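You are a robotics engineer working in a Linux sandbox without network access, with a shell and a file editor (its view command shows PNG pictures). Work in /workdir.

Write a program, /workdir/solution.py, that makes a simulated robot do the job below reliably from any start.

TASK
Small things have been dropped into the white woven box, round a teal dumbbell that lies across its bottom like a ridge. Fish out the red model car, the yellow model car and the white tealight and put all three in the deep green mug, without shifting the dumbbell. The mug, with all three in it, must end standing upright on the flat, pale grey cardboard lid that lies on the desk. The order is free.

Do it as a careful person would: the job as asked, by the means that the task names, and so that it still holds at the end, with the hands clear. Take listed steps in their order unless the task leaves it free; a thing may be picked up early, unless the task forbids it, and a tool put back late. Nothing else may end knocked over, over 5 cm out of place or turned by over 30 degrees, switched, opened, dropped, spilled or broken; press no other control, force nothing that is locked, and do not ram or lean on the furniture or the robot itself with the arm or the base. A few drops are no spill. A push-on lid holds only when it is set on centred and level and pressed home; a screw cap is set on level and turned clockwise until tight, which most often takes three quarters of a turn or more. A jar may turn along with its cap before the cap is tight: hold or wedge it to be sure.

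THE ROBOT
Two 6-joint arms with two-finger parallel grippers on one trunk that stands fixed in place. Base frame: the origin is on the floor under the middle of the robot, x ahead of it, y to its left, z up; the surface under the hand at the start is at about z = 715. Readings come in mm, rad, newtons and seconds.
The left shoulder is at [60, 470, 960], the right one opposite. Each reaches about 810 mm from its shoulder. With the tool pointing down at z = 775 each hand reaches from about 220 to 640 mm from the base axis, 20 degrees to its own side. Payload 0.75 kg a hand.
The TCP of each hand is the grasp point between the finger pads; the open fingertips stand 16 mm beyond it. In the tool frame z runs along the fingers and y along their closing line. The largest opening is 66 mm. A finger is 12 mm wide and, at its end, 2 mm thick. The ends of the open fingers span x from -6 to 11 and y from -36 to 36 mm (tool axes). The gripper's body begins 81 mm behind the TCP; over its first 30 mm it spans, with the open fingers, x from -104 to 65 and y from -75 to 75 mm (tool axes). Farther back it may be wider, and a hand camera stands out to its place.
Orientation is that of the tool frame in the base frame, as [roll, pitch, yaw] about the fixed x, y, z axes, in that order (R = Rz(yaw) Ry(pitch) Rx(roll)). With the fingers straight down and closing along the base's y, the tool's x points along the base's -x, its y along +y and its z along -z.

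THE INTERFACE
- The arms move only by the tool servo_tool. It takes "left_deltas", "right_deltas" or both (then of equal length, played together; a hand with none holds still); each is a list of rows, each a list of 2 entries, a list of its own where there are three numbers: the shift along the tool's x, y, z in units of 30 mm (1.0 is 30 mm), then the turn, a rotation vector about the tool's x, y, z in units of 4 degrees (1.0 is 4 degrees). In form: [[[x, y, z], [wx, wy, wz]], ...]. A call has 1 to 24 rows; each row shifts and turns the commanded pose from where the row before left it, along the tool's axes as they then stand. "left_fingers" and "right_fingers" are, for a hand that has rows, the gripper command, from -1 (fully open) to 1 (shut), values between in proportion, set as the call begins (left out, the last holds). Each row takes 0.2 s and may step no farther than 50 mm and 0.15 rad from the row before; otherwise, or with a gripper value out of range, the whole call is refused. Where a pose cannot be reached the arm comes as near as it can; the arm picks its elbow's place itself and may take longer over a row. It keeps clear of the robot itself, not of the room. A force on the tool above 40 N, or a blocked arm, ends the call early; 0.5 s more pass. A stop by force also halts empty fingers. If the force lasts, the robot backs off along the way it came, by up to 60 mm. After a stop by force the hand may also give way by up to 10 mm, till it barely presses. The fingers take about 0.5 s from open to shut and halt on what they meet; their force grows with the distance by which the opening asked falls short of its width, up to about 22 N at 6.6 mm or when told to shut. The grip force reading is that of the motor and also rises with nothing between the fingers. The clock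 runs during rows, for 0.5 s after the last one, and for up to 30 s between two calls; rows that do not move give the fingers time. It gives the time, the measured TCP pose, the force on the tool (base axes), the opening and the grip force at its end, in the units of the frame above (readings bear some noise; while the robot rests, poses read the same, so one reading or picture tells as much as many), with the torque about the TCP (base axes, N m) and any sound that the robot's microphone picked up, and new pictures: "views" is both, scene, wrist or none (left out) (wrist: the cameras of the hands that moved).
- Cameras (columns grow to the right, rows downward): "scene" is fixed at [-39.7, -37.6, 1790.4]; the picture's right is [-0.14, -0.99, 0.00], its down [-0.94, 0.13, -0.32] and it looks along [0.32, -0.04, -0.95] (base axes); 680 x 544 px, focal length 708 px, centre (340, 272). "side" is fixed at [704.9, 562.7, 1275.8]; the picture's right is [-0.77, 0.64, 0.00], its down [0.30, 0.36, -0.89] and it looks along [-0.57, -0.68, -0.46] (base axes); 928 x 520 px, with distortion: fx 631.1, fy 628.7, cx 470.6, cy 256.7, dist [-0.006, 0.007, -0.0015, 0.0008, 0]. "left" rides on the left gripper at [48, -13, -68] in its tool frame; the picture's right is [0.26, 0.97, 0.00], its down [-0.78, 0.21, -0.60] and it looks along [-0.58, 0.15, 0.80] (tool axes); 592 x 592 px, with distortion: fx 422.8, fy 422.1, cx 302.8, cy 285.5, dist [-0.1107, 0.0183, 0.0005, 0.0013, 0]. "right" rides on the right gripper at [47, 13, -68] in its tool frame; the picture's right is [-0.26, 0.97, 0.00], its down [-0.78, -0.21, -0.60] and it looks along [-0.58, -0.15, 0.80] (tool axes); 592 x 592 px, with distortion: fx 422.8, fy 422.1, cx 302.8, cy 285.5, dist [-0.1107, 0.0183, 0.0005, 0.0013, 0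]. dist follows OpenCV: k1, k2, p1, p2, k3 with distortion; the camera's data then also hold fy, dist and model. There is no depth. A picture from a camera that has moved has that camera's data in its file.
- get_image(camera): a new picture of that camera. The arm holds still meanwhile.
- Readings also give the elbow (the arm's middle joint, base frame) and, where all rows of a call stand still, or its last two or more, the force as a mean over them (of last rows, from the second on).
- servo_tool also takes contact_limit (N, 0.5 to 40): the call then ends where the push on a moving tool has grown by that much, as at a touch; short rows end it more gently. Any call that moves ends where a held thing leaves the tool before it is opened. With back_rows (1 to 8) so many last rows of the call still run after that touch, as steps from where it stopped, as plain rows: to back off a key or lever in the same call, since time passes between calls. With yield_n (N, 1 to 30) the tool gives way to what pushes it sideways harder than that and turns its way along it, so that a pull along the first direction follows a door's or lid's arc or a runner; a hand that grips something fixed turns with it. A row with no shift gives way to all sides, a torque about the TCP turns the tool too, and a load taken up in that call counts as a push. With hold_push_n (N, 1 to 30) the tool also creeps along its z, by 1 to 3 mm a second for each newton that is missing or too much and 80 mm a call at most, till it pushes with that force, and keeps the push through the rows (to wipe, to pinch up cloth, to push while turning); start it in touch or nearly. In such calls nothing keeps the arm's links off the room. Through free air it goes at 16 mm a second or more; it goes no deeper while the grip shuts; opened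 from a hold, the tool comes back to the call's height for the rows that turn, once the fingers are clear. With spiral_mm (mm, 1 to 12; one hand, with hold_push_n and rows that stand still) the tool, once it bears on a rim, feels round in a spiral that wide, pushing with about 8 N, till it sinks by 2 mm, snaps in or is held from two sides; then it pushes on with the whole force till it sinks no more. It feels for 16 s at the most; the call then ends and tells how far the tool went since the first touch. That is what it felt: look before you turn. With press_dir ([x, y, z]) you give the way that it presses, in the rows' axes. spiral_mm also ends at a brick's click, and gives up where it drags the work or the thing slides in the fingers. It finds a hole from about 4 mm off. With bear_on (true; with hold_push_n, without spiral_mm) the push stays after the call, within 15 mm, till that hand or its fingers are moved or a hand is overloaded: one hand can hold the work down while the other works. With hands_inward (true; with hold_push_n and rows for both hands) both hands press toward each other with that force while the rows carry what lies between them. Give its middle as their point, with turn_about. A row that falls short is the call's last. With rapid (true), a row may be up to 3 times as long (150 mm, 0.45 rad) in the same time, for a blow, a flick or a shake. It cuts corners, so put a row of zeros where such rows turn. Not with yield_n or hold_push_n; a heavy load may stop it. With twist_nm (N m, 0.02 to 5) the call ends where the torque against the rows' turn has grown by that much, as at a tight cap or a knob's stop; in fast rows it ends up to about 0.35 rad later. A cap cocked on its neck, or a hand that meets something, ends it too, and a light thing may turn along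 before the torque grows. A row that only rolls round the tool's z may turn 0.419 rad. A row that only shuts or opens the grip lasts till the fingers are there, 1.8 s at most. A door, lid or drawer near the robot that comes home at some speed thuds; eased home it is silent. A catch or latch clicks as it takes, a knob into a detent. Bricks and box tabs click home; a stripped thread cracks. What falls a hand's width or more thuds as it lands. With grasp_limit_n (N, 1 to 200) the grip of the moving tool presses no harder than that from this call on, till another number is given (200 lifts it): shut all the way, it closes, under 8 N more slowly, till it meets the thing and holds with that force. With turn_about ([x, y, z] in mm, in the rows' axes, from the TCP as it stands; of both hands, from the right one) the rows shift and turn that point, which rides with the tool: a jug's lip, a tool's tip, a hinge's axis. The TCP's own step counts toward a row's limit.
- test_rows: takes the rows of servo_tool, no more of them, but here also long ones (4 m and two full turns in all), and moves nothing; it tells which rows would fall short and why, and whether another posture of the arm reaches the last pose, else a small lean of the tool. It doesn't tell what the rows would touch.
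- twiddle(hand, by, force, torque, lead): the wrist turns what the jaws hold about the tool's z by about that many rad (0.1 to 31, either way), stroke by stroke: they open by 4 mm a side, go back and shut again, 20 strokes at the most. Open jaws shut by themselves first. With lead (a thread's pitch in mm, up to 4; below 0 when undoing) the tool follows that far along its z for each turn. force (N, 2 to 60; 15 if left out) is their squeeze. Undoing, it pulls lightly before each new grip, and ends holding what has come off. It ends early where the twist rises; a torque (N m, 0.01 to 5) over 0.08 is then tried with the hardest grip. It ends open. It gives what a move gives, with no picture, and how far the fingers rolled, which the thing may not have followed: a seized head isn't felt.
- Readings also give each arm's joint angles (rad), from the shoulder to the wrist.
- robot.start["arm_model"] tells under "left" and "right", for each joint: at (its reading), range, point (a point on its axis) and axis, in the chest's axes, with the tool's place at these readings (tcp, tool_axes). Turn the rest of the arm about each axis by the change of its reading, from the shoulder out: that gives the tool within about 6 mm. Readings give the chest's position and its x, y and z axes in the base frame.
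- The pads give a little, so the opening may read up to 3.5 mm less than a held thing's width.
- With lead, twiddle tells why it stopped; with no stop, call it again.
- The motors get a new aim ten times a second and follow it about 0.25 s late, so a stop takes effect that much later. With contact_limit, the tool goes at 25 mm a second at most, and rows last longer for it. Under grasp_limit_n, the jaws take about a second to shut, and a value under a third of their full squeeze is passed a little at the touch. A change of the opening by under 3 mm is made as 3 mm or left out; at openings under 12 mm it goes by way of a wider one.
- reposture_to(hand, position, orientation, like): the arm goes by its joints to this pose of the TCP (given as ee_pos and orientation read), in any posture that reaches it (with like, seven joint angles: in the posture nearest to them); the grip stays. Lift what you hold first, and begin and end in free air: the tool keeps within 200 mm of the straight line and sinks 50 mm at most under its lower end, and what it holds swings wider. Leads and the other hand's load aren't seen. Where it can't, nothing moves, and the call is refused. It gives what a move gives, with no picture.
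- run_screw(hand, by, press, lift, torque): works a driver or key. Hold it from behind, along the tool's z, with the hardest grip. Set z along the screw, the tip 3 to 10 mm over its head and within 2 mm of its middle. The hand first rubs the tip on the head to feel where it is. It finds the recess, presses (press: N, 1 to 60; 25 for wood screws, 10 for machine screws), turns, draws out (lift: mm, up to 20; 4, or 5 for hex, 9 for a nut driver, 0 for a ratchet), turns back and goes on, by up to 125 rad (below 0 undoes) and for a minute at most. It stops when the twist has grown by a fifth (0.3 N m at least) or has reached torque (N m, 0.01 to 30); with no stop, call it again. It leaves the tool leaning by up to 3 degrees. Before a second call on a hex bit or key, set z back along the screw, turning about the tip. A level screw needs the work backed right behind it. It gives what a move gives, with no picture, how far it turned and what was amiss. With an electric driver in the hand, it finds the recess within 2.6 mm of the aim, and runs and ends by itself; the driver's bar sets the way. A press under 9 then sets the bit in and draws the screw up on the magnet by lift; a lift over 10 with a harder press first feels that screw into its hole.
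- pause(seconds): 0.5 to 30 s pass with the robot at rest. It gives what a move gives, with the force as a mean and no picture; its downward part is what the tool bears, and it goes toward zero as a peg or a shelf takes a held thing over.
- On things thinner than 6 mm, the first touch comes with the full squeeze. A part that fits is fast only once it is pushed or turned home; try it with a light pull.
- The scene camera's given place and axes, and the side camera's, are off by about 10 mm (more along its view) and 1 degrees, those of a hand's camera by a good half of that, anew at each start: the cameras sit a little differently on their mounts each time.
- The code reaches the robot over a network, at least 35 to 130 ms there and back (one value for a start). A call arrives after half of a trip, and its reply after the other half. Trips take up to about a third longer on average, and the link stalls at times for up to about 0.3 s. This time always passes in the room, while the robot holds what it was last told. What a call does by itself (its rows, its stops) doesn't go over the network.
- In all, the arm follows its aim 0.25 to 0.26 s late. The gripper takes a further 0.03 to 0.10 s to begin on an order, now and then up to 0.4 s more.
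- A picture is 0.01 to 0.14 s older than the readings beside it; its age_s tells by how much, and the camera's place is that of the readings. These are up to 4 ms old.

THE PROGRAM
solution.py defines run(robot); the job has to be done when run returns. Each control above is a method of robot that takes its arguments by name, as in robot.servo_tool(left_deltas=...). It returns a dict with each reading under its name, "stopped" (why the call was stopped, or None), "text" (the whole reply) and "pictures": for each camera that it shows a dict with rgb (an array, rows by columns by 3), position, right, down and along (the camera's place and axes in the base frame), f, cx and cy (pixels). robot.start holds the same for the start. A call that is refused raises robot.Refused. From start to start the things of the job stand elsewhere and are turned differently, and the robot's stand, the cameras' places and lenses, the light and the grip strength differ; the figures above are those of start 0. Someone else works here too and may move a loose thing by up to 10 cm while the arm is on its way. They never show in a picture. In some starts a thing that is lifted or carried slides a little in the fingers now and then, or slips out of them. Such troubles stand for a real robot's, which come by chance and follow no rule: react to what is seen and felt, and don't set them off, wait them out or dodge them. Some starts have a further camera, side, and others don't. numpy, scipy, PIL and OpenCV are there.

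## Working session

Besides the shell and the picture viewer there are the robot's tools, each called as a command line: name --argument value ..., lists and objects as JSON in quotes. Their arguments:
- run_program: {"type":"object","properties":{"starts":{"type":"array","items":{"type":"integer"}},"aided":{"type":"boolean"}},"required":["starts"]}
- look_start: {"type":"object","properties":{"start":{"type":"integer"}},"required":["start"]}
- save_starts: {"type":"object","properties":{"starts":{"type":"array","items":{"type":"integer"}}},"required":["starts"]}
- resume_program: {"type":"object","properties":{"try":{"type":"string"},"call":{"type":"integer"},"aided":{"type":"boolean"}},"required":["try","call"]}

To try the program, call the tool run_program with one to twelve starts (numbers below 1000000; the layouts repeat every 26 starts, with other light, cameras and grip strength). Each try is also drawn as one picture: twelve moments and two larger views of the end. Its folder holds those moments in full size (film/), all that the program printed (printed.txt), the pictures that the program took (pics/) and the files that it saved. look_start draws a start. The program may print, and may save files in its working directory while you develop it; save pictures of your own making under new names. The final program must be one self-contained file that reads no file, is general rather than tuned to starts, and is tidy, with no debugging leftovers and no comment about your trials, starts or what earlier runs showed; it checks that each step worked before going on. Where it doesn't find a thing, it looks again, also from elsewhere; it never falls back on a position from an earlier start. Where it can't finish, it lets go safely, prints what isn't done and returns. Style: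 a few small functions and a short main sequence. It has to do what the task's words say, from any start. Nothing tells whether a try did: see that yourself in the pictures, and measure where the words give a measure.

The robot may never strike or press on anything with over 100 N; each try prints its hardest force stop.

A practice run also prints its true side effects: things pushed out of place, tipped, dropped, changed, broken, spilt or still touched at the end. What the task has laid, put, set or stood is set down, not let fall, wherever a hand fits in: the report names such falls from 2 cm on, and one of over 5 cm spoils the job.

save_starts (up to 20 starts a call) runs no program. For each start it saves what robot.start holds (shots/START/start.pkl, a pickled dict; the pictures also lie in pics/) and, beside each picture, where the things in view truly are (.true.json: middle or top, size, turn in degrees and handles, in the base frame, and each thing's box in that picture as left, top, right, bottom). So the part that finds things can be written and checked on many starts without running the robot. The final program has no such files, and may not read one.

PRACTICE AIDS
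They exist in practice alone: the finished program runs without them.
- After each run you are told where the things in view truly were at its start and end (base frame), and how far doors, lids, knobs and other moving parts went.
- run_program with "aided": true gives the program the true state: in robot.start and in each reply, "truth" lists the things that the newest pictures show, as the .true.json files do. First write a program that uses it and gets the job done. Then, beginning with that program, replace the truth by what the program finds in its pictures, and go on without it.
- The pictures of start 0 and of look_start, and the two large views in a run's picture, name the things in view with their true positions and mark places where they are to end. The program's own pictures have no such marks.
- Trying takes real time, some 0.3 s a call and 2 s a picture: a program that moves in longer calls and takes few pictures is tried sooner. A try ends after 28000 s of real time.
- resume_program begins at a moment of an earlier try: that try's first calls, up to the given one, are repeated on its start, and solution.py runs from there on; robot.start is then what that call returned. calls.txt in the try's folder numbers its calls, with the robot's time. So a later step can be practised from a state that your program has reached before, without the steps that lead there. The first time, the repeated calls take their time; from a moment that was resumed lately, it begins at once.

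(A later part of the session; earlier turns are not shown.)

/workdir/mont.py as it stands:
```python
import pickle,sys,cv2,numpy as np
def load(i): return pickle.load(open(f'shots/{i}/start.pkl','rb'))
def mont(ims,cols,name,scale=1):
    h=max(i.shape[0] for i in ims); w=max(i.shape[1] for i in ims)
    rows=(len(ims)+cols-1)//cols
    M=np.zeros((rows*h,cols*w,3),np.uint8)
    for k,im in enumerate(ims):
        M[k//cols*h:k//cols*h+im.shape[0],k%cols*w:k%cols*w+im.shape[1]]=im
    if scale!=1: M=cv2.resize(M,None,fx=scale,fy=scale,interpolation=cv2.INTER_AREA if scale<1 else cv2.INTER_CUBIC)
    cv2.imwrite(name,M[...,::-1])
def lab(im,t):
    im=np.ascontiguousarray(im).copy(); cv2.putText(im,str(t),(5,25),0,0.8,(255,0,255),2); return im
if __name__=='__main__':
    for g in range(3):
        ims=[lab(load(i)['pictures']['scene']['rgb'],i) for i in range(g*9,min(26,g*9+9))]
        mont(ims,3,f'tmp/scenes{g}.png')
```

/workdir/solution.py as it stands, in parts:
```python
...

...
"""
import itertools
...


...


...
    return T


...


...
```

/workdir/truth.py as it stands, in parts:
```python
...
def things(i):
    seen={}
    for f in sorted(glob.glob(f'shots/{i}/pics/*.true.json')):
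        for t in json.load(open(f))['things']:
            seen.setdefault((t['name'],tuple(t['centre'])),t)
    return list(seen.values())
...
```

```bash
mkdir -p /workdir/src && cd /workdir/src && cat > 10_head.py <<'EOF'
"""Fish two model cars and a tealight out of the woven box into the mug, and stand the mug on the lid.

Lengths are in mm and angles in degrees; a pose is a 4 x 4 matrix, and most helpers take batches of poses.
"""
import itertools

import cv2
import numpy as np
from scipy.optimize import least_squares
from scipy.spatial.transform import Rotation

DESK = 715.0                                    # height of the desk top
UP = np.array([0.0, 0.0, 1.0])


class Failed(Exception):
    """A step that could not be done."""


# ---------------------------------------------------------------- geometry

def vec(x=0.0, y=0.0, z=0.0):
    return np.stack(np.broadcast_arrays(x, y, z), -1).astype(float)


def grid(*axes):
    """All combinations of the values, one row each."""
    return np.stack(np.meshgrid(*axes, indexing="ij"), -1).reshape(-1, len(axes)).astype(float)


def norm(v):
    return np.linalg.norm(v, axis=-1)


def shift(v):
    v = np.asarray(v, float)
    T = np.tile(np.eye(4), v.shape[:-1] + (1, 1))
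    T[..., :3, 3] = v
    return T


def spin(v):
    """The turn by a rotation vector."""
    v = np.asarray(v, float)
    T = shift(0 * v)
    T[..., :3, :3] = Rotation.from_rotvec(v.reshape(-1, 3), degrees=True).as_matrix().reshape(v.shape + (3,))
    return T


def turn(axis, angle):
    return spin(vec(**{axis: angle}))


def at(T):
    return T[..., :3, 3]


def place(T, points):
    return points @ np.swapaxes(T[..., :3, :3], -1, -2) + at(T)[..., None, :]


def bearing(v):
    return np.degrees(np.arctan2(v[..., 1], v[..., 0]))


def ring(radius, z=0.0, n=24):
    a = np.arange(n) * 2 * np.pi / n
    return vec(radius * np.cos(a), radius * np.sin(a), z)


def downward(yaw, lean_x=0.0, lean_y=0.0):
    """Fingers down, turned by yaw, then the top of the hand leant toward the base's x and y."""
    return spin(vec(-np.asarray(lean_y), lean_x)) @ turn("z", yaw) @ turn("y", 180)


inv = np.linalg.inv
EOF
cat > 20_arm.py <<'EOF'


# ---------------------------------------------------------------- the arms

class Arm:
    """One arm with its hand camera. All its poses are corrected by the calibration."""

    def __init__(self, robot, side):
        self.robot, self.side, self.reply = robot, side, robot.start
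        model = robot.start["arm_model"][side]
        shoulder, elbow, wrist = np.array(model["point"])[[1, 3, 5]]
        self.shoulder = shoulder + robot.start["chest position"]
        self.links = norm(np.diff([shoulder, elbow, wrist, model["tcp"]], axis=0))
        self.mount = inv(self.reading) @ camera_pose(robot.start["pictures"][side])
        self.offsets = np.zeros(6)

    def joints(self, T):
        """Heading, rise of the upper arm, bend of the elbow, and roll, pitch, roll of the wrist."""
        upper, fore, hand = self.links
        wrist = at(T) - hand * T[..., :3, 2] - self.shoulder
        span = np.minimum(norm(wrist), upper + fore)
        rise = np.degrees(np.arcsin(wrist[..., 2] / norm(wrist)))
        above, below = (np.degrees(np.arccos(np.clip((a * a + span ** 2 - b * b) / (2 * a * span), -1, 1)))
                        for a, b in ((upper, fore), (fore, upper)))
        rest = turn("y", rise - below) @ turn("z", -bearing(wrist)) @ T @ turn("y", -90)
        angles = Rotation.from_matrix(rest[..., :3, :3].reshape(-1, 3, 3)).as_euler("XYX", degrees=True)
        return np.concatenate([vec(bearing(wrist), rise + above, above + below), angles.reshape(wrist.shape)], -1)

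    def forward(self, q):
        upper, fore, hand = (shift(vec(length)) for length in self.links)
        heading, rise, bend, roll, pitch, twist = np.moveaxis(q, -1, 0)
        return (shift(self.shoulder) @ turn("z", heading) @ turn("y", -rise) @ upper @ turn("y", bend) @ fore
                @ turn("x", roll) @ turn("y", pitch) @ turn("x", twist) @ hand @ turn("y", 90))

    def slack(self, T):
        """How far the joints stay from their limits; below zero the pose is out of reach."""
        q = self.joints(T) - self.offsets
        return np.minimum(q - (-120, 11, 18, -100, 15, -168), (120, 150, 150, 100, 122, 168) - q).min(-1)

    @property
    def reading(self):
        T = shift(self.reply[self.side + "_ee_pos"])
        T[:3, :3] = Rotation.from_euler("xyz", self.reply[self.side + "_orientation"]).as_matrix()
        return T

    @property
    def pose(self):
        return self.forward(self.joints(self.reading) + self.offsets)

    @property
    def opening(self):
        return self.reply[self.side + "_gripper_width"]

    def path(self, start, goal, step=40.0):
        """Poses along a straight line; the hand turns the way that keeps the wrist off its limits."""
        q0, q1 = self.joints(start), self.joints(goal)
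        count = int(max(norm(at(goal) - at(start)) / step, abs(q1 - q0).sum() / 12)) + 1
        part = np.linspace(0, 1, count + 1)[:, None]
        poses = self.forward(q0 + part * (q1 - q0))
        poses[:, :3, 3] = at(start) + part * (at(goal) - at(start))
        return poses

    def send(self, rows, **more):
        for k in range(0, len(rows), 24):
            self.reply = self.robot.servo_tool(**{self.side + "_deltas": rows[k:k + 24]}, **more)
            if self.reply["stopped"]:
                return False
        return True

    def move(self, goal, step=40.0):
        """One move by the difference between the measured pose and the goal. False if it was stopped."""
        poses = self.forward(self.joints(self.path(self.pose, goal, step)) - self.offsets)
        rows = []
        for T in inv(poses[:-1]) @ poses[1:]:
            twist = Rotation.from_matrix(T[:3, :3]).as_rotvec(degrees=True)
            parts = int(norm(twist) / 8) + 1
            rows += [[(at(T) / 30 / parts).tolist(), (twist / 4 / parts).tolist()]] * parts
        return self.send(rows)

    def grip(self, opening):
        still = [[0, 0, 0], [0, 0, 0]]
        self.send([still] * 4, **{self.side + "_fingers": float(np.clip(1 - opening / 33, -1, 1))})

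    def look(self):
        return View(self.robot.get_image(camera=self.side)["pictures"][self.side], self)
EOF
cat > 30_view.py <<'EOF'


# ---------------------------------------------------------------- pictures

def camera_pose(picture):
    T = shift(picture["position"])
    T[:3, :3] = Rotation.from_matrix(np.array([picture[k] for k in ("right", "down", "along")]).T).as_matrix()
    return T


class View:
    """A picture without its lens distortion, and where it was taken from."""

    def __init__(self, picture, arm=None):
        self.K = np.array([[picture["f"], 0, picture["cx"]], [0, picture.get("fy", picture["f"]), picture["cy"]], [0, 0, 1]])
        self.rgb = cv2.undistort(np.ascontiguousarray(picture["rgb"]), self.K, np.array(picture.get("dist", np.zeros(5))))
        self.pose = camera_pose(picture)
        if arm:
            self.side, self.joints, self.opening = arm.side, arm.joints(arm.reading), arm.opening
            self.pose = arm.pose @ arm.mount
EOF
cat > /workdir/dev_collect.py <<'EOF'

import pickle
LOG=[]
_look=Arm.look
def look(self,tag=''):
    r=self.robot.get_image(camera=self.side); v=View(r['pictures'][self.side],self)
    d=dict(v.__dict__); d['rgb']=cv2.imencode('.png',v.rgb)[1]; d['tag']=tag; d['truth']=r.get('truth'); LOG.append(d); return v
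SIGHT=np.array([0,-.2,1.])/np.hypot(.2,1)
def aimed(arm,target,R,dist):
    return shift(target-place(R@arm.mount,SIGHT[None]*dist)[...,0,:])@R
def run(robot):
    L,R=Arm(robot,'left'),Arm(robot,'right')
    T=robot.start['truth']; f=lambda n:[np.array(t['centre']) for t in T if t['name']==n][0]
    box=f('woven box')*[1,1,0]
    R.move(shift([300,-450,1000])@downward(0))
    for arm,tgt in((L,box+[0,0,740]),(R,box+[20,-170,760])):
        head=bearing(tgt-arm.shoulder); sg=1 if arm is L else -1
        for k,(roll,out,side,dist) in enumerate([(0,10,0,400),(50,0,10,300),(110,5,15,330),(140,-10,15,270),(80,-20,-5,380),(20,-15,20,290),(-30,5,-20,330),(-60,5,-5,260),(-100,-20,-15,380),(-140,-15,-5,290),(-80,-25,10,330)]):
            P=aimed(arm,tgt,turn('z',head)@downward(roll*sg,out,side*sg),dist)
            P[2,3]=max(P[2,3],910)
            if arm.slack(P)<0: print('skip',arm.side,k,end=' '); continue
            ok=arm.move(P)
            if not ok: print(arm.reply['stopped'])
            look(arm,'cal')
            if k==6: arm.grip(30)
        arm.grip(66)
        if arm is L:
            m=f('mug'); 
            for yaw,ly in((-60,20),(-110,10)):
                P=aimed(arm,m*[1,1,0]+[0,0,790],downward(yaw,-10,ly),260); P[2,3]=max(P[2,3],910)
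                if arm.slack(P)>0: arm.move(P); look(arm,'mug')
            L.move(shift([300,450,1000])@downward(0))
    for p,yaw,lx,ly in(((330,-200,1080),0,15,0),((330,-380,1080),0,15,0),((380,-200,1000),90,0,-15),((380,-380,1000),-60,5,10)):
        P=shift(p)@downward(yaw,lx,ly)
        if R.slack(P)>0: R.move(P); look(R,'desk')
        else: print('skip',p,end=' ')
    R.move(shift([250,-550,1000])@downward(0))
    r=robot.get_image(camera='scene'); v=View(r['pictures']['scene']); d=dict(v.__dict__); d['rgb']=cv2.imencode('.png',v.rgb)[1]; d['tag']='scene'; d['truth']=r.get('truth'); LOG.append(d)
    st={k:v for k,v in robot.start.items() if k!='text'}
    st['pictures']={k:{a:b for a,b in p.items() if a!='rgb'} for k,p in st['pictures'].items()}
    pickle.dump(dict(start=st,views=LOG),open('log.pkl','wb'))
EOF
cd /workdir; cat src/10_head.py src/20_arm.py src/30_view.py dev_collect.py > solution.py
cat > tmp/t1.py <<'EOF'
import sys; sys.path.insert(0,'.')
from solution import *
from mont import load
import types
np.set_printoptions(precision=2,suppress=True,linewidth=200)
class Fake:
    def __init__(s,i): s.start=load(i); s.r=dict(s.start); s.n=0
    def servo_tool(s,**k):
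        for h in('left','right'):
            if h+'_deltas' in k:
                T=shift(s.r[h+'_ee_pos']); T[:3,:3]=Rotation.from_euler('xyz',s.r[h+'_orientation']).as_matrix()
                for a,b in k[h+'_deltas']:
                    assert norm(a)*30<50 and norm(b)*4<8.59
                    T=T@shift(np.array(a)*30)@spin(np.array(b)*4); s.n+=1
                s.r[h+'_ee_pos']=at(T); s.r[h+'_orientation']=Rotation.from_matrix(T[:3,:3]).as_euler('xyz')
        return dict(s.r)
    def get_image(s,camera): print(camera[0],s.r.get(camera+'_ee_pos',0),end=';'); return dict(pictures=s.start['pictures'])
for i in (0,15,20):
    f=Fake(i); from truth import things; f.start['truth']=things(i)
    a=Arm(f,'left'); print(a.links,a.joints(a.reading),np.degrees(f.start['left_joint angles']),abs(a.pose-a.reading).max())
    run(f); print('rows',f.n)
EOF
python tmp/t1.py; rm -f log.pkl
```

```text
[305.8  300.   199.72] [-52.34  59.93  60.45   0.05  90.2  -52.25] [52.31 18.79  0.   71.68  0.   90.18 52.2 ] 7.105427357601002e-14
l [ 264.96  180.8  1048.93];l [280.97 154.21 951.73];l [364.97  85.51 976.17];l [361.74 140.49 924.5 ];l [171.46 126.81 990.34];l [276.4  249.97 913.63];l [243.38 165.95 971.09];l [334.96 190.75 912.68];l [ 292.36  256.5  1014.93];l [357.69 183.85 942.73];l [339.64 324.61 914.86];l [198.93 -53.52 921.26];l [246.98 -61.5  941.82];r [ 289.18  -57.2  1069.8 ];r [303.01 -29.28 972.76];skip right 2 r [382.16 -10.77 944.53];r [ 190.89  -16.97 1011.86];r [ 310.   -124.97  935.19];r [264.86 -45.53 991.54];r [358.58 -59.2  933.65];r [ 324.55 -131.14 1035.24];r [380.89 -51.59 963.37];r [ 380.22 -192.47  935.65];r [ 330. -200. 1080.];r [ 330. -380. 1080.];r [ 380. -200. 1000.];r [ 373.16 -379.73 1001.38];s 0;rows 459
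[305.82 300.   199.72] [-40.77  70.79  70.41   0.11  91.01 -40.79] [40.79  8.02  0.   81.59 -0.11 91.1  40.68] 1.1368683772161603e-13
l [ 309.54  260.3  1048.96];l [333.42 240.17 951.97];l [432.57 198.15 975.89];l [414.03 250.98 924.23];l [235.2  185.76 991.34];l [302.9  330.8  914.62];l [291.6  240.5  970.63];l [372.57 289.25 912.83];l [ 313.41  342.71 1014.29];l [396.15 291.2  942.5 ];l [341.08 420.24 914.93];l [247.41  94.77 922.1 ];l [294.21  87.64 941.95];skip right 0 skip right 1 skip right 2 skip right 3 r [ 240.31   79.64 1011.52];r [362.02 -26.43 934.76];skip right 6 skip right 7 r [ 375.47  -29.97 1035.75];skip right 9 r [434.21 -91.64 935.73];r [ 330. -200. 1080.];r [ 330. -380. 1080.];r [ 380. -200. 1000.];r [ 373.16 -379.73 1001.38];s 0;rows 387
[305.84 300.01 199.72] [-52.75  57.27  52.78   0.05  95.22 -52.78] [52.83 21.6   0.   63.88  0.   95.28 52.71] 2.2737367544323206e-13
l [ 358.77  170.21 1049.01];l [379.63 144.93 951.92];skip left 2 l [464.08 147.53 924.11];l [276.74 100.15 990.39];l [359.52 239.65 913.84];l [340.17 153.25 970.96];l [427.53 192.73 912.76];l [ 376.55  251.4  1014.83];l [453.59 189.07 942.84];l [411.93 325.74 913.81];l [397.14  22.98 920.6 ];l [446.34  16.29 941.25];skip right 0 skip right 1 skip right 2 skip right 3 r [ 292.97    5.97 1012.12];r [ 395.17 -117.99  935.48];skip right 6 skip right 7 r [ 407.43 -125.49 1035.55];r [476.37 -56.15 963.47];r [ 455.27 -195.48  935.5 ];r [ 330. -200. 1080.];r [ 330. -380. 1080.];r [ 380. -200. 1000.];r [ 373.16 -379.73 1001.38];s 0;rows 398
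```

```bash
cd /workdir; python - <<'EOF'
s=open('dev_collect.py').read()
s=s.replace("""            if arm.slack(P)<0: print('skip',arm.side,k,end=' '); continue
""","""            PP=shift(turn('z',head)[:3,0]*-np.arange(0,300,15.)[:,None])@P; P=PP[np.argmax(arm.slack(PP)>0)]
            if arm.slack(P)<0: print('skip',arm.side,k,end=' '); continue
""").replace("box+[20,-170,760]","box+[70,-170,760]")
open('dev_collect.py','w').write(s)
EOF
cat src/10_head.py src/20_arm.py src/30_view.py dev_collect.py > solution.py; python tmp/t1.py | cut -c 380-; rm -f log.pkl
```

```text
];r [369.93 -37.89 996.78];r [432.48 -10.09 945.09];r [ 241.56   -5.12 1011.86];r [ 352.29 -121.7   935.19];r [313.2  -39.12 991.54];r [405.63 -59.73 933.65];r [ 366.34 -128.94 1035.24];r [428.45 -53.81 963.37];r [ 417.28 -194.24  935.65];r [ 330. -200. 1080.];r [ 330. -380. 1080.];r [ 380. -200. 1000.];r [ 373.16 -379.73 1001.38];s 0;rows 456

.65];r [349.19 -36.48 997.2 ];r [420.66   5.63 945.2 ];r [ 290.61   89.71 1011.52];r [405.38 -23.83 934.76];r [312.39 -15.61 991.73];r [396.96 -45.33 933.57];r [ 420.23  -29.49 1035.48];r [445.01  -1.07 963.46];r [473.32 -93.46 935.73];r [ 330. -200. 1080.];r [ 330. -380. 1080.];r [ 380. -200. 1000.];r [ 373.16 -379.73 1001.38];s 0;rows 435

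.96];r [414.82 -86.79 997.14];r [492.07 -57.07 945.21];r [ 344.82   15.35 1012.12];r [ 439.38 -114.52  935.48];r [379.44 -60.16 991.56];r [468.63 -92.62 933.79];r [ 452.61 -124.33 1035.25];r [513.67 -68.39 963.47];r [ 494.72 -195.48  935.5 ];r [ 330. -200. 1080.];r [ 330. -380. 1080.];r [ 380. -200. 1000.];r [ 373.16 -379.73 1001.38];s 0;rows 454
```

run_program --starts '[0,2,4,8,11,15,17,20]' --aided true

```text
start 0: the program ran to its end; ended at 119 s after 66 calls; force stops 0; side effects: none; picture: runs/008_start0/film.png
truly, at the start (base frame, mm): model car middle [330.0, 230.0, 738.0], turned -90.0 degrees; mug middle [268.0, -151.0, 762.0], turned -110.0 degrees; model car middle [290.0, 70.0, 738.0], turned -90.0 degrees; tealight middle [370.0, 70.0, 731.0], turned -90.0 degrees; box lid middle [302.0, -384.0, 721.0], turned -11.0 degrees; dumbbell middle [330.0, 150.0, 756.0], turned 0.0 degrees; woven box middle [330.0, 150.0, 782.0], turned -90.0 degrees; model car rear wheels middle [290.0, 89.0, 729.0], turned to -0.0 degrees (shut 0.0, open 360.0); model car front wheels middle [290.0, 51.0, 729.0], turned to -0.0 degrees (shut 0.0, open 360.0); model car front wheels middle [330.0, 211.0, 729.0], turned to -0.0 degrees (shut 0.0, open 360.0); model car rear wheels middle [330.0, 249.0, 729.0], turned to -0.0 degrees (shut 0.0, open 360.0); timer dial middle [525.0, -15.0, 759.0], turned to 0.0 degrees (shut 0.0, open 270.0); massage ball middle [560.0, 140.0, 752.0], turned -90.0 degrees; start key middle [507.0, -95.0, 751.0], slid to -0.0 (shut 0.0, open 2.0); massage ball middle [560.0, 220.0, 752.0], turned -90.0 degrees; hourglass middle [635.0, -155.0, 777.0], turned -90.0 degrees
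truly, at the end (base frame, mm): model car middle [330.0, 230.0, 738.0], turned -90.0 degrees; mug middle [268.0, -151.0, 762.0], turned -110.0 degrees; model car middle [290.0, 70.0, 738.0], turned -90.0 degrees; tealight middle [370.0, 70.0, 731.0], turned -90.0 degrees; box lid middle [302.0, -384.0, 721.0], turned -11.0 degrees; dumbbell middle [330.0, 150.0, 756.0], turned 0.0 degrees; model car front wheels middle [330.0, 211.0, 729.0], turned to -0.0 degrees (shut 0.0, open 360.0); woven box middle [330.0, 150.0, 782.0], turned -90.0 degrees; dumbbell middle [580.0, 450.0, 741.0], turned -6.0 degrees; left pedal middle [620.0, -638.0, 896.0], turned to -0.0 degrees (shut 0.0, open 360.0); dumbbell middle [590.0, 350.0, 741.0], turned 5.0 degrees; massage ball middle [560.0, 220.0, 752.0], turned -90.0 degrees; model car rear wheels middle [290.0, 89.0, 729.0], turned to -0.0 degrees (shut 0.0, open 360.0)
truly, parts that move: model car rear wheels turns from 0 (shut) to 360 (open) degrees: -0 at the start, -0 to -0 on the way, -0 at the end; model car front wheels turns from 0 (shut) to 360 (open) degrees: -0 at the start, -0 to -0 on the way, -0 at the end; model car front wheels turns from 0 (shut) to 360 (open) degrees: -0 at the start, -0 to -0 on the way, -0 at the end; model car rear wheels turns from 0 (shut) to 360 (open) degrees: -0 at the start, -0 to -0 on the way, -0 at the end; timer dial turns from 0 (shut) to 270 (open) degrees: 0 at the start, 0 to 0 on the way, 0 at the end; start key slides from 0 (shut) to 2 (open) mm: -0 at the start, -0 to -0 on the way, -0 at the end; left pedal turns from 0 (shut) to 360 (open) degrees: -0 at the start, -0 to -0 on the way, -0 at the end; model car rear wheels turns from 0 (shut) to 360 (open) degrees: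 -0 at the start, -0 to -0 on the way, -0 at the end

start 2: the program ran to its end; ended at 119 s after 65 calls; force stops 0; side effects: none; picture: runs/008_start2/film.png
truly, at the start (base frame, mm): model car middle [380.0, 230.0, 738.0], turned -90.0 degrees; mug middle [355.0, -79.0, 762.0], turned 150.0 degrees; model car middle [340.0, 70.0, 738.0], turned -90.0 degrees; tealight middle [420.0, 70.0, 731.0], turned -90.0 degrees; box lid middle [385.0, -249.0, 721.0], turned 88.0 degrees; dumbbell middle [380.0, 150.0, 756.0], turned 0.0 degrees; woven box middle [380.0, 150.0, 782.0], turned -90.0 degrees; model car rear wheels middle [340.0, 89.0, 729.0], turned to -0.0 degrees (shut 0.0, open 360.0); model car front wheels middle [340.0, 51.0, 729.0], turned to -0.0 degrees (shut 0.0, open 360.0); model car front wheels middle [380.0, 211.0, 729.0], turned to -0.0 degrees (shut 0.0, open 360.0); model car rear wheels middle [380.0, 249.0, 729.0], turned to -0.0 degrees (shut 0.0, open 360.0); start key middle [557.0, -95.0, 751.0], slid to -0.0 (shut 0.0, open 2.0); timer dial middle [575.0, -15.0, 759.0], turned to 0.0 degrees (shut 0.0, open 270.0); stretch timer middle [570.0, -50.0, 733.0], turned -90.0 degrees; massage ball middle [610.0, 140.0, 752.0], turned -90.0 degrees; hourglass middle [685.0, -155.0, 777.0], turned -90.0 degrees
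truly, at the end (base frame, mm): model car middle [380.0, 230.0, 738.0], turned -90.0 degrees; mug middle [355.0, -79.0, 762.0], turned 150.0 degrees; model car middle [340.0, 70.0, 738.0], turned -90.0 degrees; tealight middle [420.0, 70.0, 731.0], turned -90.0 degrees; box lid middle [385.0, -249.0, 721.0], turned 88.0 degrees; dumbbell middle [380.0, 150.0, 756.0], turned 0.0 degrees; model car rear wheels middle [380.0, 249.0, 729.0], turned to -0.0 degrees (shut 0.0, open 360.0); model car front wheels middle [380.0, 211.0, 729.0], turned to -0.0 degrees (shut 0.0, open 360.0); woven box middle [380.0, 150.0, 782.0], turned -90.0 degrees; left pedal middle [670.0, -638.0, 896.0], turned to -0.0 degrees (shut 0.0, open 360.0)
truly, parts that move: model car rear wheels turns from 0 (shut) to 360 (open) degrees: -0 at the start, -0 to -0 on the way, -0 at the end; model car front wheels turns from 0 (shut) to 360 (open) degrees: -0 at the start, -0 to -0 on the way, -0 at the end; model car front wheels turns from 0 (shut) to 360 (open) degrees: -0 at the start, -0 to -0 on the way, -0 at the end; model car rear wheels turns from 0 (shut) to 360 (open) degrees: -0 at the start, -0 to -0 on the way, -0 at the end; start key slides from 0 (shut) to 2 (open) mm: -0 at the start, -0 to -0 on the way, -0 at the end; timer dial turns from 0 (shut) to 270 (open) degrees: 0 at the start, 0 to 0 on the way, 0 at the end; left pedal turns from 0 (shut) to 360 (open) degrees: -0 at the start, -0 to -0 on the way, -0 at the end; model car rear wheels turns from 0 (shut) to 360 (open) degrees: -0 at the start, -0 to -0 on the way, -0 at the end

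start 4: the program ran to its end; ended at 118 s after 66 calls; force stops 0; side effects: none; picture: runs/008_start4/film.png
truly, at the start (base frame, mm): model car middle [380.0, 230.0, 738.0], turned -90.0 degrees; mug middle [320.0, -162.0, 762.0], turned -91.0 degrees; model car middle [340.0, 70.0, 738.0], turned -90.0 degrees; tealight middle [420.0, 70.0, 731.0], turned -90.0 degrees; box lid middle [364.0, -353.0, 721.0], turned 94.0 degrees; dumbbell middle [380.0, 150.0, 756.0], turned 0.0 degrees; woven box middle [380.0, 150.0, 782.0], turned -90.0 degrees; model car rear wheels middle [340.0, 89.0, 729.0], turned to -0.0 degrees (shut 0.0, open 360.0); model car front wheels middle [340.0, 51.0, 729.0], turned to -0.0 degrees (shut 0.0, open 360.0); model car front wheels middle [380.0, 211.0, 729.0], turned to -0.0 degrees (shut 0.0, open 360.0); model car rear wheels middle [380.0, 249.0, 729.0], turned to -0.0 degrees (shut 0.0, open 360.0); timer dial middle [574.0, -16.0, 759.0], turned to 0.0 degrees (shut 0.0, open 270.0); massage ball middle [610.0, 140.0, 752.0], turned -90.0 degrees; massage ball middle [610.0, 220.0, 752.0], turned -90.0 degrees; stretch timer middle [570.0, -50.0, 733.0], turned -90.0 degrees; start key middle [557.0, -95.0, 751.0], slid to -0.0 (shut 0.0, open 2.0)
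truly, at the end (base frame, mm): model car middle [380.0, 230.0, 738.0], turned -90.0 degrees; mug middle [320.0, -162.0, 762.0], turned -91.0 degrees; model car middle [340.0, 70.0, 738.0], turned -90.0 degrees; tealight middle [420.0, 70.0, 731.0], turned -90.0 degrees; box lid middle [364.0, -353.0, 721.0], turned 94.0 degrees; dumbbell middle [380.0, 150.0, 756.0], turned 0.0 degrees; woven box middle [380.0, 150.0, 782.0], turned -90.0 degrees; dumbbell middle [630.0, 450.0, 741.0], turned -6.0 degrees; dumbbell middle [640.0, 350.0, 741.0], turned 5.0 degrees; left pedal middle [670.0, -638.0, 896.0], turned to -0.0 degrees (shut 0.0, open 360.0)
truly, parts that move: model car rear wheels turns from 0 (shut) to 360 (open) degrees: -0 at the start, -0 to -0 on the way, -0 at the end; model car front wheels turns from 0 (shut) to 360 (open) degrees: -0 at the start, -0 to -0 on the way, -0 at the end; model car front wheels turns from 0 (shut) to 360 (open) degrees: -0 at the start, -0 to -0 on the way, -0 at the end; model car rear wheels turns from 0 (shut) to 360 (open) degrees: -0 at the start, -0 to -0 on the way, -0 at the end; timer dial turns from 0 (shut) to 270 (open) degrees: 0 at the start, 0 to 0 on the way, 0 at the end; start key slides from 0 (shut) to 2 (open) mm: -0 at the start, -0 to -0 on the way, -0 at the end; left pedal turns from 0 (shut) to 360 (open) degrees: -0 at the start, -0 to -0 on the way, -0 at the end; model car rear wheels turns from 0 (shut) to 360 (open) degrees: -0 at the start, -0 to -0 on the way, -0 at the end

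start 8: the program ran to its end; ended at 116 s after 66 calls; force stops 0; side effects: none; picture: runs/008_start8/film.png
truly, at the start (base frame, mm): model car middle [430.0, 230.0, 738.0], turned -90.0 degrees; mug middle [349.0, -132.0, 762.0], turned -76.0 degrees; model car middle [390.0, 70.0, 738.0], turned -90.0 degrees; tealight middle [470.0, 70.0, 731.0], turned -90.0 degrees; box lid middle [413.0, -311.0, 721.0], turned 85.0 degrees; dumbbell middle [430.0, 150.0, 756.0], turned 0.0 degrees; woven box middle [430.0, 150.0, 782.0], turned -90.0 degrees; start key middle [607.0, -95.0, 751.0], slid to -0.0 (shut 0.0, open 2.0); model car front wheels middle [390.0, 51.0, 729.0], turned to -0.0 degrees (shut 0.0, open 360.0); model car rear wheels middle [390.0, 89.0, 729.0], turned to -0.0 degrees (shut 0.0, open 360.0); stretch timer middle [620.0, -50.0, 733.0], turned -90.0 degrees; timer dial middle [625.0, -15.0, 759.0], turned to 0.0 degrees (shut 0.0, open 270.0); model car front wheels middle [430.0, 211.0, 729.0], turned to -0.0 degrees (shut 0.0, open 360.0); model car rear wheels middle [430.0, 249.0, 729.0], turned to -0.0 degrees (shut 0.0, open 360.0); hourglass middle [735.0, -155.0, 777.0], turned -90.0 degrees
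truly, at the end (base frame, mm): model car middle [430.0, 230.0, 738.0], turned -90.0 degrees; mug middle [349.0, -132.0, 762.0], turned -76.0 degrees; model car middle [390.0, 70.0, 738.0], turned -90.0 degrees; tealight middle [470.0, 70.0, 731.0], turned -90.0 degrees; box lid middle [413.0, -311.0, 721.0], turned 85.0 degrees; dumbbell middle [430.0, 150.0, 756.0], turned 0.0 degrees; model car front wheels middle [430.0, 211.0, 729.0], turned to -0.0 degrees (shut 0.0, open 360.0); woven box middle [430.0, 150.0, 782.0], turned -90.0 degrees
truly, parts that move: start key slides from 0 (shut) to 2 (open) mm: -0 at the start, -0 to -0 on the way, -0 at the end; model car front wheels turns from 0 (shut) to 360 (open) degrees: -0 at the start, -0 to -0 on the way, -0 at the end; model car rear wheels turns from 0 (shut) to 360 (open) degrees: -0 at the start, -0 to -0 on the way, -0 at the end; timer dial turns from 0 (shut) to 270 (open) degrees: 0 at the start, 0 to 0 on the way, 0 at the end; model car front wheels turns from 0 (shut) to 360 (open) degrees: -0 at the start, -0 to -0 on the way, -0 at the end; model car rear wheels turns from 0 (shut) to 360 (open) degrees: -0 at the start, -0 to -0 on the way, -0 at the end; model car rear wheels turns from 0 (shut) to 360 (open) degrees: -0 at the start, -0 to -0 on the way, -0 at the end; model car front wheels turns from 0 (shut) to 360 (open) degrees: -0 at the start, -0 to -0 on the way, -0 at the end

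start 11: the program ran to its end; ended at 118 s after 67 calls; force stops 0; side effects: none; picture: runs/008_start11/film.png
truly, at the start (base frame, mm): model car middle [380.0, 180.0, 738.0], turned -90.0 degrees; mug middle [326.0, -141.0, 762.0], turned -120.0 degrees; model car middle [340.0, 20.0, 738.0], turned -90.0 degrees; tealight middle [420.0, 20.0, 731.0], turned -90.0 degrees; box lid middle [354.0, -328.0, 721.0], turned 90.0 degrees; dumbbell middle [380.0, 100.0, 756.0], turned 0.0 degrees; woven box middle [380.0, 100.0, 782.0], turned -90.0 degrees; model car rear wheels middle [340.0, 39.0, 729.0], turned to -0.0 degrees (shut 0.0, open 360.0); model car front wheels middle [340.0, 1.0, 729.0], turned to -0.0 degrees (shut 0.0, open 360.0); model car front wheels middle [380.0, 161.0, 729.0], turned to -0.0 degrees (shut 0.0, open 360.0); model car rear wheels middle [380.0, 199.0, 729.0], turned to -0.0 degrees (shut 0.0, open 360.0)
truly, at the end (base frame, mm): model car middle [380.0, 180.0, 738.0], turned -90.0 degrees; mug middle [326.0, -141.0, 762.0], turned -120.0 degrees; model car middle [340.0, 20.0, 738.0], turned -90.0 degrees; tealight middle [420.0, 20.0, 731.0], turned -90.0 degrees; box lid middle [354.0, -328.0, 721.0], turned 90.0 degrees; dumbbell middle [380.0, 100.0, 756.0], turned 0.0 degrees; dumbbell middle [630.0, 400.0, 741.0], turned -6.0 degrees; woven box middle [380.0, 100.0, 782.0], turned -90.0 degrees
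truly, parts that move: model car rear wheels turns from 0 (shut) to 360 (open) degrees: -0 at the start, -0 to -0 on the way, -0 at the end; model car front wheels turns from 0 (shut) to 360 (open) degrees: -0 at the start, -0 to -0 on the way, -0 at the end; model car front wheels turns from 0 (shut) to 360 (open) degrees: -0 at the start, -0 to -0 on the way, -0 at the end; model car rear wheels turns from 0 (shut) to 360 (open) degrees: -0 at the start, -0 to -0 on the way, -0 at the end; timer dial turns from 0 (shut) to 270 (open) degrees: 0 at the start, 0 to 0 on the way, 0 at the end; model car rear wheels turns from 0 (shut) to 360 (open) degrees: -0 at the start, -0 to -0 on the way, -0 at the end; model car front wheels turns from 0 (shut) to 360 (open) degrees: -0 at the start, -0 to -0 on the way, -0 at the end; start key slides from 0 (shut) to 2 (open) mm: -0 at the start, -0 to -0 on the way, -0 at the end

start 15: the program ran to its end; ended at 115 s after 66 calls; force stops 0; side effects: none; picture: runs/008_start15/film.png
truly, at the start (base frame, mm): model car middle [380.0, 330.0, 738.0], turned -90.0 degrees; mug middle [317.0, -1.0, 762.0], turned 27.0 degrees; model car middle [340.0, 170.0, 738.0], turned -90.0 degrees; tealight middle [420.0, 170.0, 731.0], turned -90.0 degrees; box lid middle [333.0, -296.0, 721.0], turned -143.0 degrees; dumbbell middle [380.0, 250.0, 756.0], turned 0.0 degrees; woven box middle [380.0, 250.0, 782.0], turned -90.0 degrees; model car rear wheels middle [340.0, 189.0, 729.0], turned to -0.0 degrees (shut 0.0, open 360.0); start key middle [557.0, 5.0, 751.0], slid to -0.0 (shut 0.0, open 2.0); model car front wheels middle [340.0, 151.0, 729.0], turned to -0.0 degrees (shut 0.0, open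 360.0); model car front wheels middle [380.0, 311.0, 729.0], turned to -0.0 degrees (shut 0.0, open 360.0); model car rear wheels middle [380.0, 349.0, 729.0], turned to -0.0 degrees (shut 0.0, open 360.0); timer dial middle [575.0, 85.0, 759.0], turned to 0.0 degrees (shut 0.0, open 270.0); stretch timer middle [570.0, 50.0, 733.0], turned -90.0 degrees; massage ball middle [610.0, 240.0, 752.0], turned -90.0 degrees; hourglass middle [685.0, -55.0, 777.0], turned -90.0 degrees
truly, at the end (base frame, mm): model car middle [380.0, 330.0, 738.0], turned -90.0 degrees; mug middle [317.0, -1.0, 762.0], turned 27.0 degrees; model car middle [340.0, 170.0, 738.0], turned -90.0 degrees; tealight middle [420.0, 170.0, 731.0], turned -90.0 degrees; box lid middle [333.0, -296.0, 721.0], turned -143.0 degrees; dumbbell middle [380.0, 250.0, 756.0], turned 0.0 degrees; model car front wheels middle [380.0, 311.0, 729.0], turned to -0.0 degrees (shut 0.0, open 360.0); woven box middle [380.0, 250.0, 782.0], turned -90.0 degrees; model car rear wheels middle [340.0, 189.0, 729.0], turned to -0.0 degrees (shut 0.0, open 360.0); model car front wheels middle [340.0, 151.0, 729.0], turned to -0.0 degrees (shut 0.0, open 360.0); massage ball middle [610.0, 320.0, 752.0], turned -90.0 degrees; dumbbell middle [640.0, 450.0, 741.0], turned 5.0 degrees; dumbbell middle [630.0, 550.0, 741.0], turned -6.0 degrees; left pedal middle [670.0, -538.0, 896.0], turned to -0.0 degrees (shut 0.0, open 360.0); ball tray middle [610.0, 280.0, 730.0], turned -90.0 degrees; massage ball middle [610.0, 240.0, 752.0], turned -90.0 degrees
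truly, parts that move: model car rear wheels turns from 0 (shut) to 360 (open) degrees: -0 at the start, -0 to -0 on the way, -0 at the end; start key slides from 0 (shut) to 2 (open) mm: -0 at the start, -0 to -0 on the way, -0 at the end; model car front wheels turns from 0 (shut) to 360 (open) degrees: -0 at the start, -0 to -0 on the way, -0 at the end; model car front wheels turns from 0 (shut) to 360 (open) degrees: -0 at the start, -0 to -0 on the way, -0 at the end; model car rear wheels turns from 0 (shut) to 360 (open) degrees: -0 at the start, -0 to -0 on the way, -0 at the end; timer dial turns from 0 (shut) to 270 (open) degrees: 0 at the start, 0 to 0 on the way, 0 at the end; left pedal turns from 0 (shut) to 360 (open) degrees: -0 at the start, -0 to -0 on the way, -0 at the end; model car rear wheels turns from 0 (shut) to 360 (open) degrees: -0 at the start, -0 to -0 on the way, -0 at the end

start 17: the program ran to its end; ended at 118 s after 67 calls; force stops 0; side effects: none; picture: runs/008_start17/film.png
truly, at the start (base frame, mm): model car middle [330.0, 180.0, 738.0], turned -90.0 degrees; mug middle [331.0, -155.0, 762.0], turned 0.0 degrees; model car middle [290.0, 20.0, 738.0], turned -90.0 degrees; tealight middle [370.0, 20.0, 731.0], turned -90.0 degrees; box lid middle [317.0, -377.0, 721.0], turned 141.0 degrees; dumbbell middle [330.0, 100.0, 756.0], turned 0.0 degrees; woven box middle [330.0, 100.0, 782.0], turned -90.0 degrees; model car rear wheels middle [290.0, 39.0, 729.0], turned to -0.0 degrees (shut 0.0, open 360.0); model car front wheels middle [330.0, 161.0, 729.0], turned to -0.0 degrees (shut 0.0, open 360.0); model car front wheels middle [290.0, 1.0, 729.0], turned to -0.0 degrees (shut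 0.0, open 360.0); model car rear wheels middle [330.0, 199.0, 729.0], turned to -0.0 degrees (shut 0.0, open 360.0); massage ball middle [560.0, 90.0, 752.0], turned -90.0 degrees; timer dial middle [525.0, -65.0, 759.0], turned to 0.0 degrees (shut 0.0, open 270.0); massage ball middle [560.0, 170.0, 752.0], turned -90.0 degrees; ball tray middle [560.0, 130.0, 730.0], turned -90.0 degrees; stretch timer middle [520.0, -100.0, 733.0], turned -90.0 degrees
truly, at the end (base frame, mm): model car middle [330.0, 180.0, 738.0], turned -90.0 degrees; mug middle [331.0, -155.0, 762.0], turned 0.0 degrees; model car middle [290.0, 20.0, 738.0], turned -90.0 degrees; tealight middle [370.0, 20.0, 731.0], turned -90.0 degrees; box lid middle [317.0, -377.0, 721.0], turned 141.0 degrees; dumbbell middle [330.0, 100.0, 756.0], turned 0.0 degrees; dumbbell middle [580.0, 400.0, 741.0], turned -6.0 degrees; left pedal middle [620.0, -688.0, 896.0], turned to -0.0 degrees (shut 0.0, open 360.0); dumbbell middle [590.0, 300.0, 741.0], turned 5.0 degrees; woven box middle [330.0, 100.0, 782.0], turned -90.0 degrees; massage ball middle [560.0, 170.0, 752.0], turned -90.0 degrees
truly, parts that move: model car rear wheels turns from 0 (shut) to 360 (open) degrees: -0 at the start, -0 to -0 on the way, -0 at the end; model car front wheels turns from 0 (shut) to 360 (open) degrees: -0 at the start, -0 to -0 on the way, -0 at the end; model car front wheels turns from 0 (shut) to 360 (open) degrees: -0 at the start, -0 to -0 on the way, -0 at the end; model car rear wheels turns from 0 (shut) to 360 (open) degrees: -0 at the start, -0 to -0 on the way, -0 at the end; timer dial turns from 0 (shut) to 270 (open) degrees: 0 at the start, 0 to 0 on the way, 0 at the end; left pedal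 turns from 0 (shut) to 360 (open) degrees: -0 at the start, -0 to -0 on the way, -0 at the end; start key slides from 0 (shut) to 2 (open) mm: -0 at the start, -0 to -0 on the way, -0 at the end; model car rear wheels turns from 0 (shut) to 360 (open) degrees: -0 at the start, -0 to -0 on the way, -0 at the end

start 20: the program ran to its end; ended at 117 s after 65 calls; force stops 0; side effects: none; picture: runs/008_start20/film.png
truly, at the start (base frame, mm): model car middle [430.0, 230.0, 738.0], turned -90.0 degrees; mug middle [468.0, -75.0, 762.0], turned -13.0 degrees; model car middle [390.0, 70.0, 738.0], turned -90.0 degrees; tealight middle [470.0, 70.0, 731.0], turned -90.0 degrees; box lid middle [423.0, -358.0, 721.0], turned 91.0 degrees; dumbbell middle [430.0, 150.0, 756.0], turned 0.0 degrees; woven box middle [430.0, 150.0, 782.0], turned -90.0 degrees; model car rear wheels middle [390.0, 89.0, 729.0], turned to -0.0 degrees (shut 0.0, open 360.0); model car front wheels middle [390.0, 51.0, 729.0], turned to -0.0 degrees (shut 0.0, open 360.0); model car front wheels middle [430.0, 211.0, 729.0], turned to -0.0 degrees (shut 0.0, open 360.0); model car rear wheels middle [430.0, 249.0, 729.0], turned to -0.0 degrees (shut 0.0, open 360.0); timer dial middle [624.0, -16.0, 759.0], turned to 0.0 degrees (shut 0.0, open 270.0); massage ball middle [660.0, 140.0, 752.0], turned -90.0 degrees; start key middle [607.0, -95.0, 751.0], slid to -0.0 (shut 0.0, open 2.0); stretch timer middle [620.0, -50.0, 733.0], turned -90.0 degrees; massage ball middle [660.0, 220.0, 752.0], turned -90.0 degrees
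truly, at the end (base frame, mm): model car middle [430.0, 230.0, 738.0], turned -90.0 degrees; mug middle [468.0, -75.0, 762.0], turned -13.0 degrees; model car middle [390.0, 70.0, 738.0], turned -90.0 degrees; tealight middle [470.0, 70.0, 731.0], turned -90.0 degrees; box lid middle [423.0, -358.0, 721.0], turned 91.0 degrees; dumbbell middle [430.0, 150.0, 756.0], turned 0.0 degrees; woven box middle [430.0, 150.0, 782.0], turned -90.0 degrees
truly, parts that move: model car rear wheels turns from 0 (shut) to 360 (open) degrees: -0 at the start, -0 to -0 on the way, -0 at the end; model car front wheels turns from 0 (shut) to 360 (open) degrees: -0 at the start, -0 to -0 on the way, -0 at the end; model car front wheels turns from 0 (shut) to 360 (open) degrees: -0 at the start, -0 to -0 on the way, -0 at the end; model car rear wheels turns from 0 (shut) to 360 (open) degrees: -0 at the start, -0 to -0 on the way, -0 at the end; timer dial turns from 0 (shut) to 270 (open) degrees: 0 at the start, 0 to 0 on the way, 0 at the end; start key slides from 0 (shut) to 2 (open) mm: -0 at the start, -0 to -0 on the way, -0 at the end; model car rear wheels turns from 0 (shut) to 360 (open) degrees: -0 at the start, -0 to -0 on the way, -0 at the end; model car front wheels turns from 0 (shut) to 360 (open) degrees: -0 at the start, -0 to -0 on the way, -0 at the end
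```

```bash
cd /workdir
cat > dev.py <<'EOF'
import pickle,glob,types,sys,time,json
src=''.join(open(f).read() for f in sorted(glob.glob('/workdir/src/[0-9]*.py')))
open('/workdir/tmp/built.py','w').write(src); sys.path.insert(0,'/workdir/tmp')
from built import *
import built
from mont import mont,lab
np.set_printoptions(precision=1,suppress=True,linewidth=220)
S8=(0,2,4,8,11,15,17,20)
def mkview(d):
    v=View.__new__(View); v.__dict__.update(d); v.rgb=cv2.imdecode(d['rgb'],1); return v
def load8(s,run='008'):
    L=pickle.load(open(f'/workdir/runs/{run}_start{s}/log.pkl','rb'))
    rb=types.SimpleNamespace(start=L['start']); arms={h:Arm(rb,h) for h in('left','right')}
    V=[mkview(d) for d in L['views']]
    return arms,V,L['start']
def true(s,name):
    from truth import things
    return [t for t in things(s%26) if t['name']==name]
EOF
python -c "
from dev import *
a,V,_=load8(4); mont([lab(v.rgb,f'{k}{v.tag}') for k,v in enumerate(V) if v.tag!='scene'],7,'tmp/m.png',.45)"
```

```text
(no output)
```

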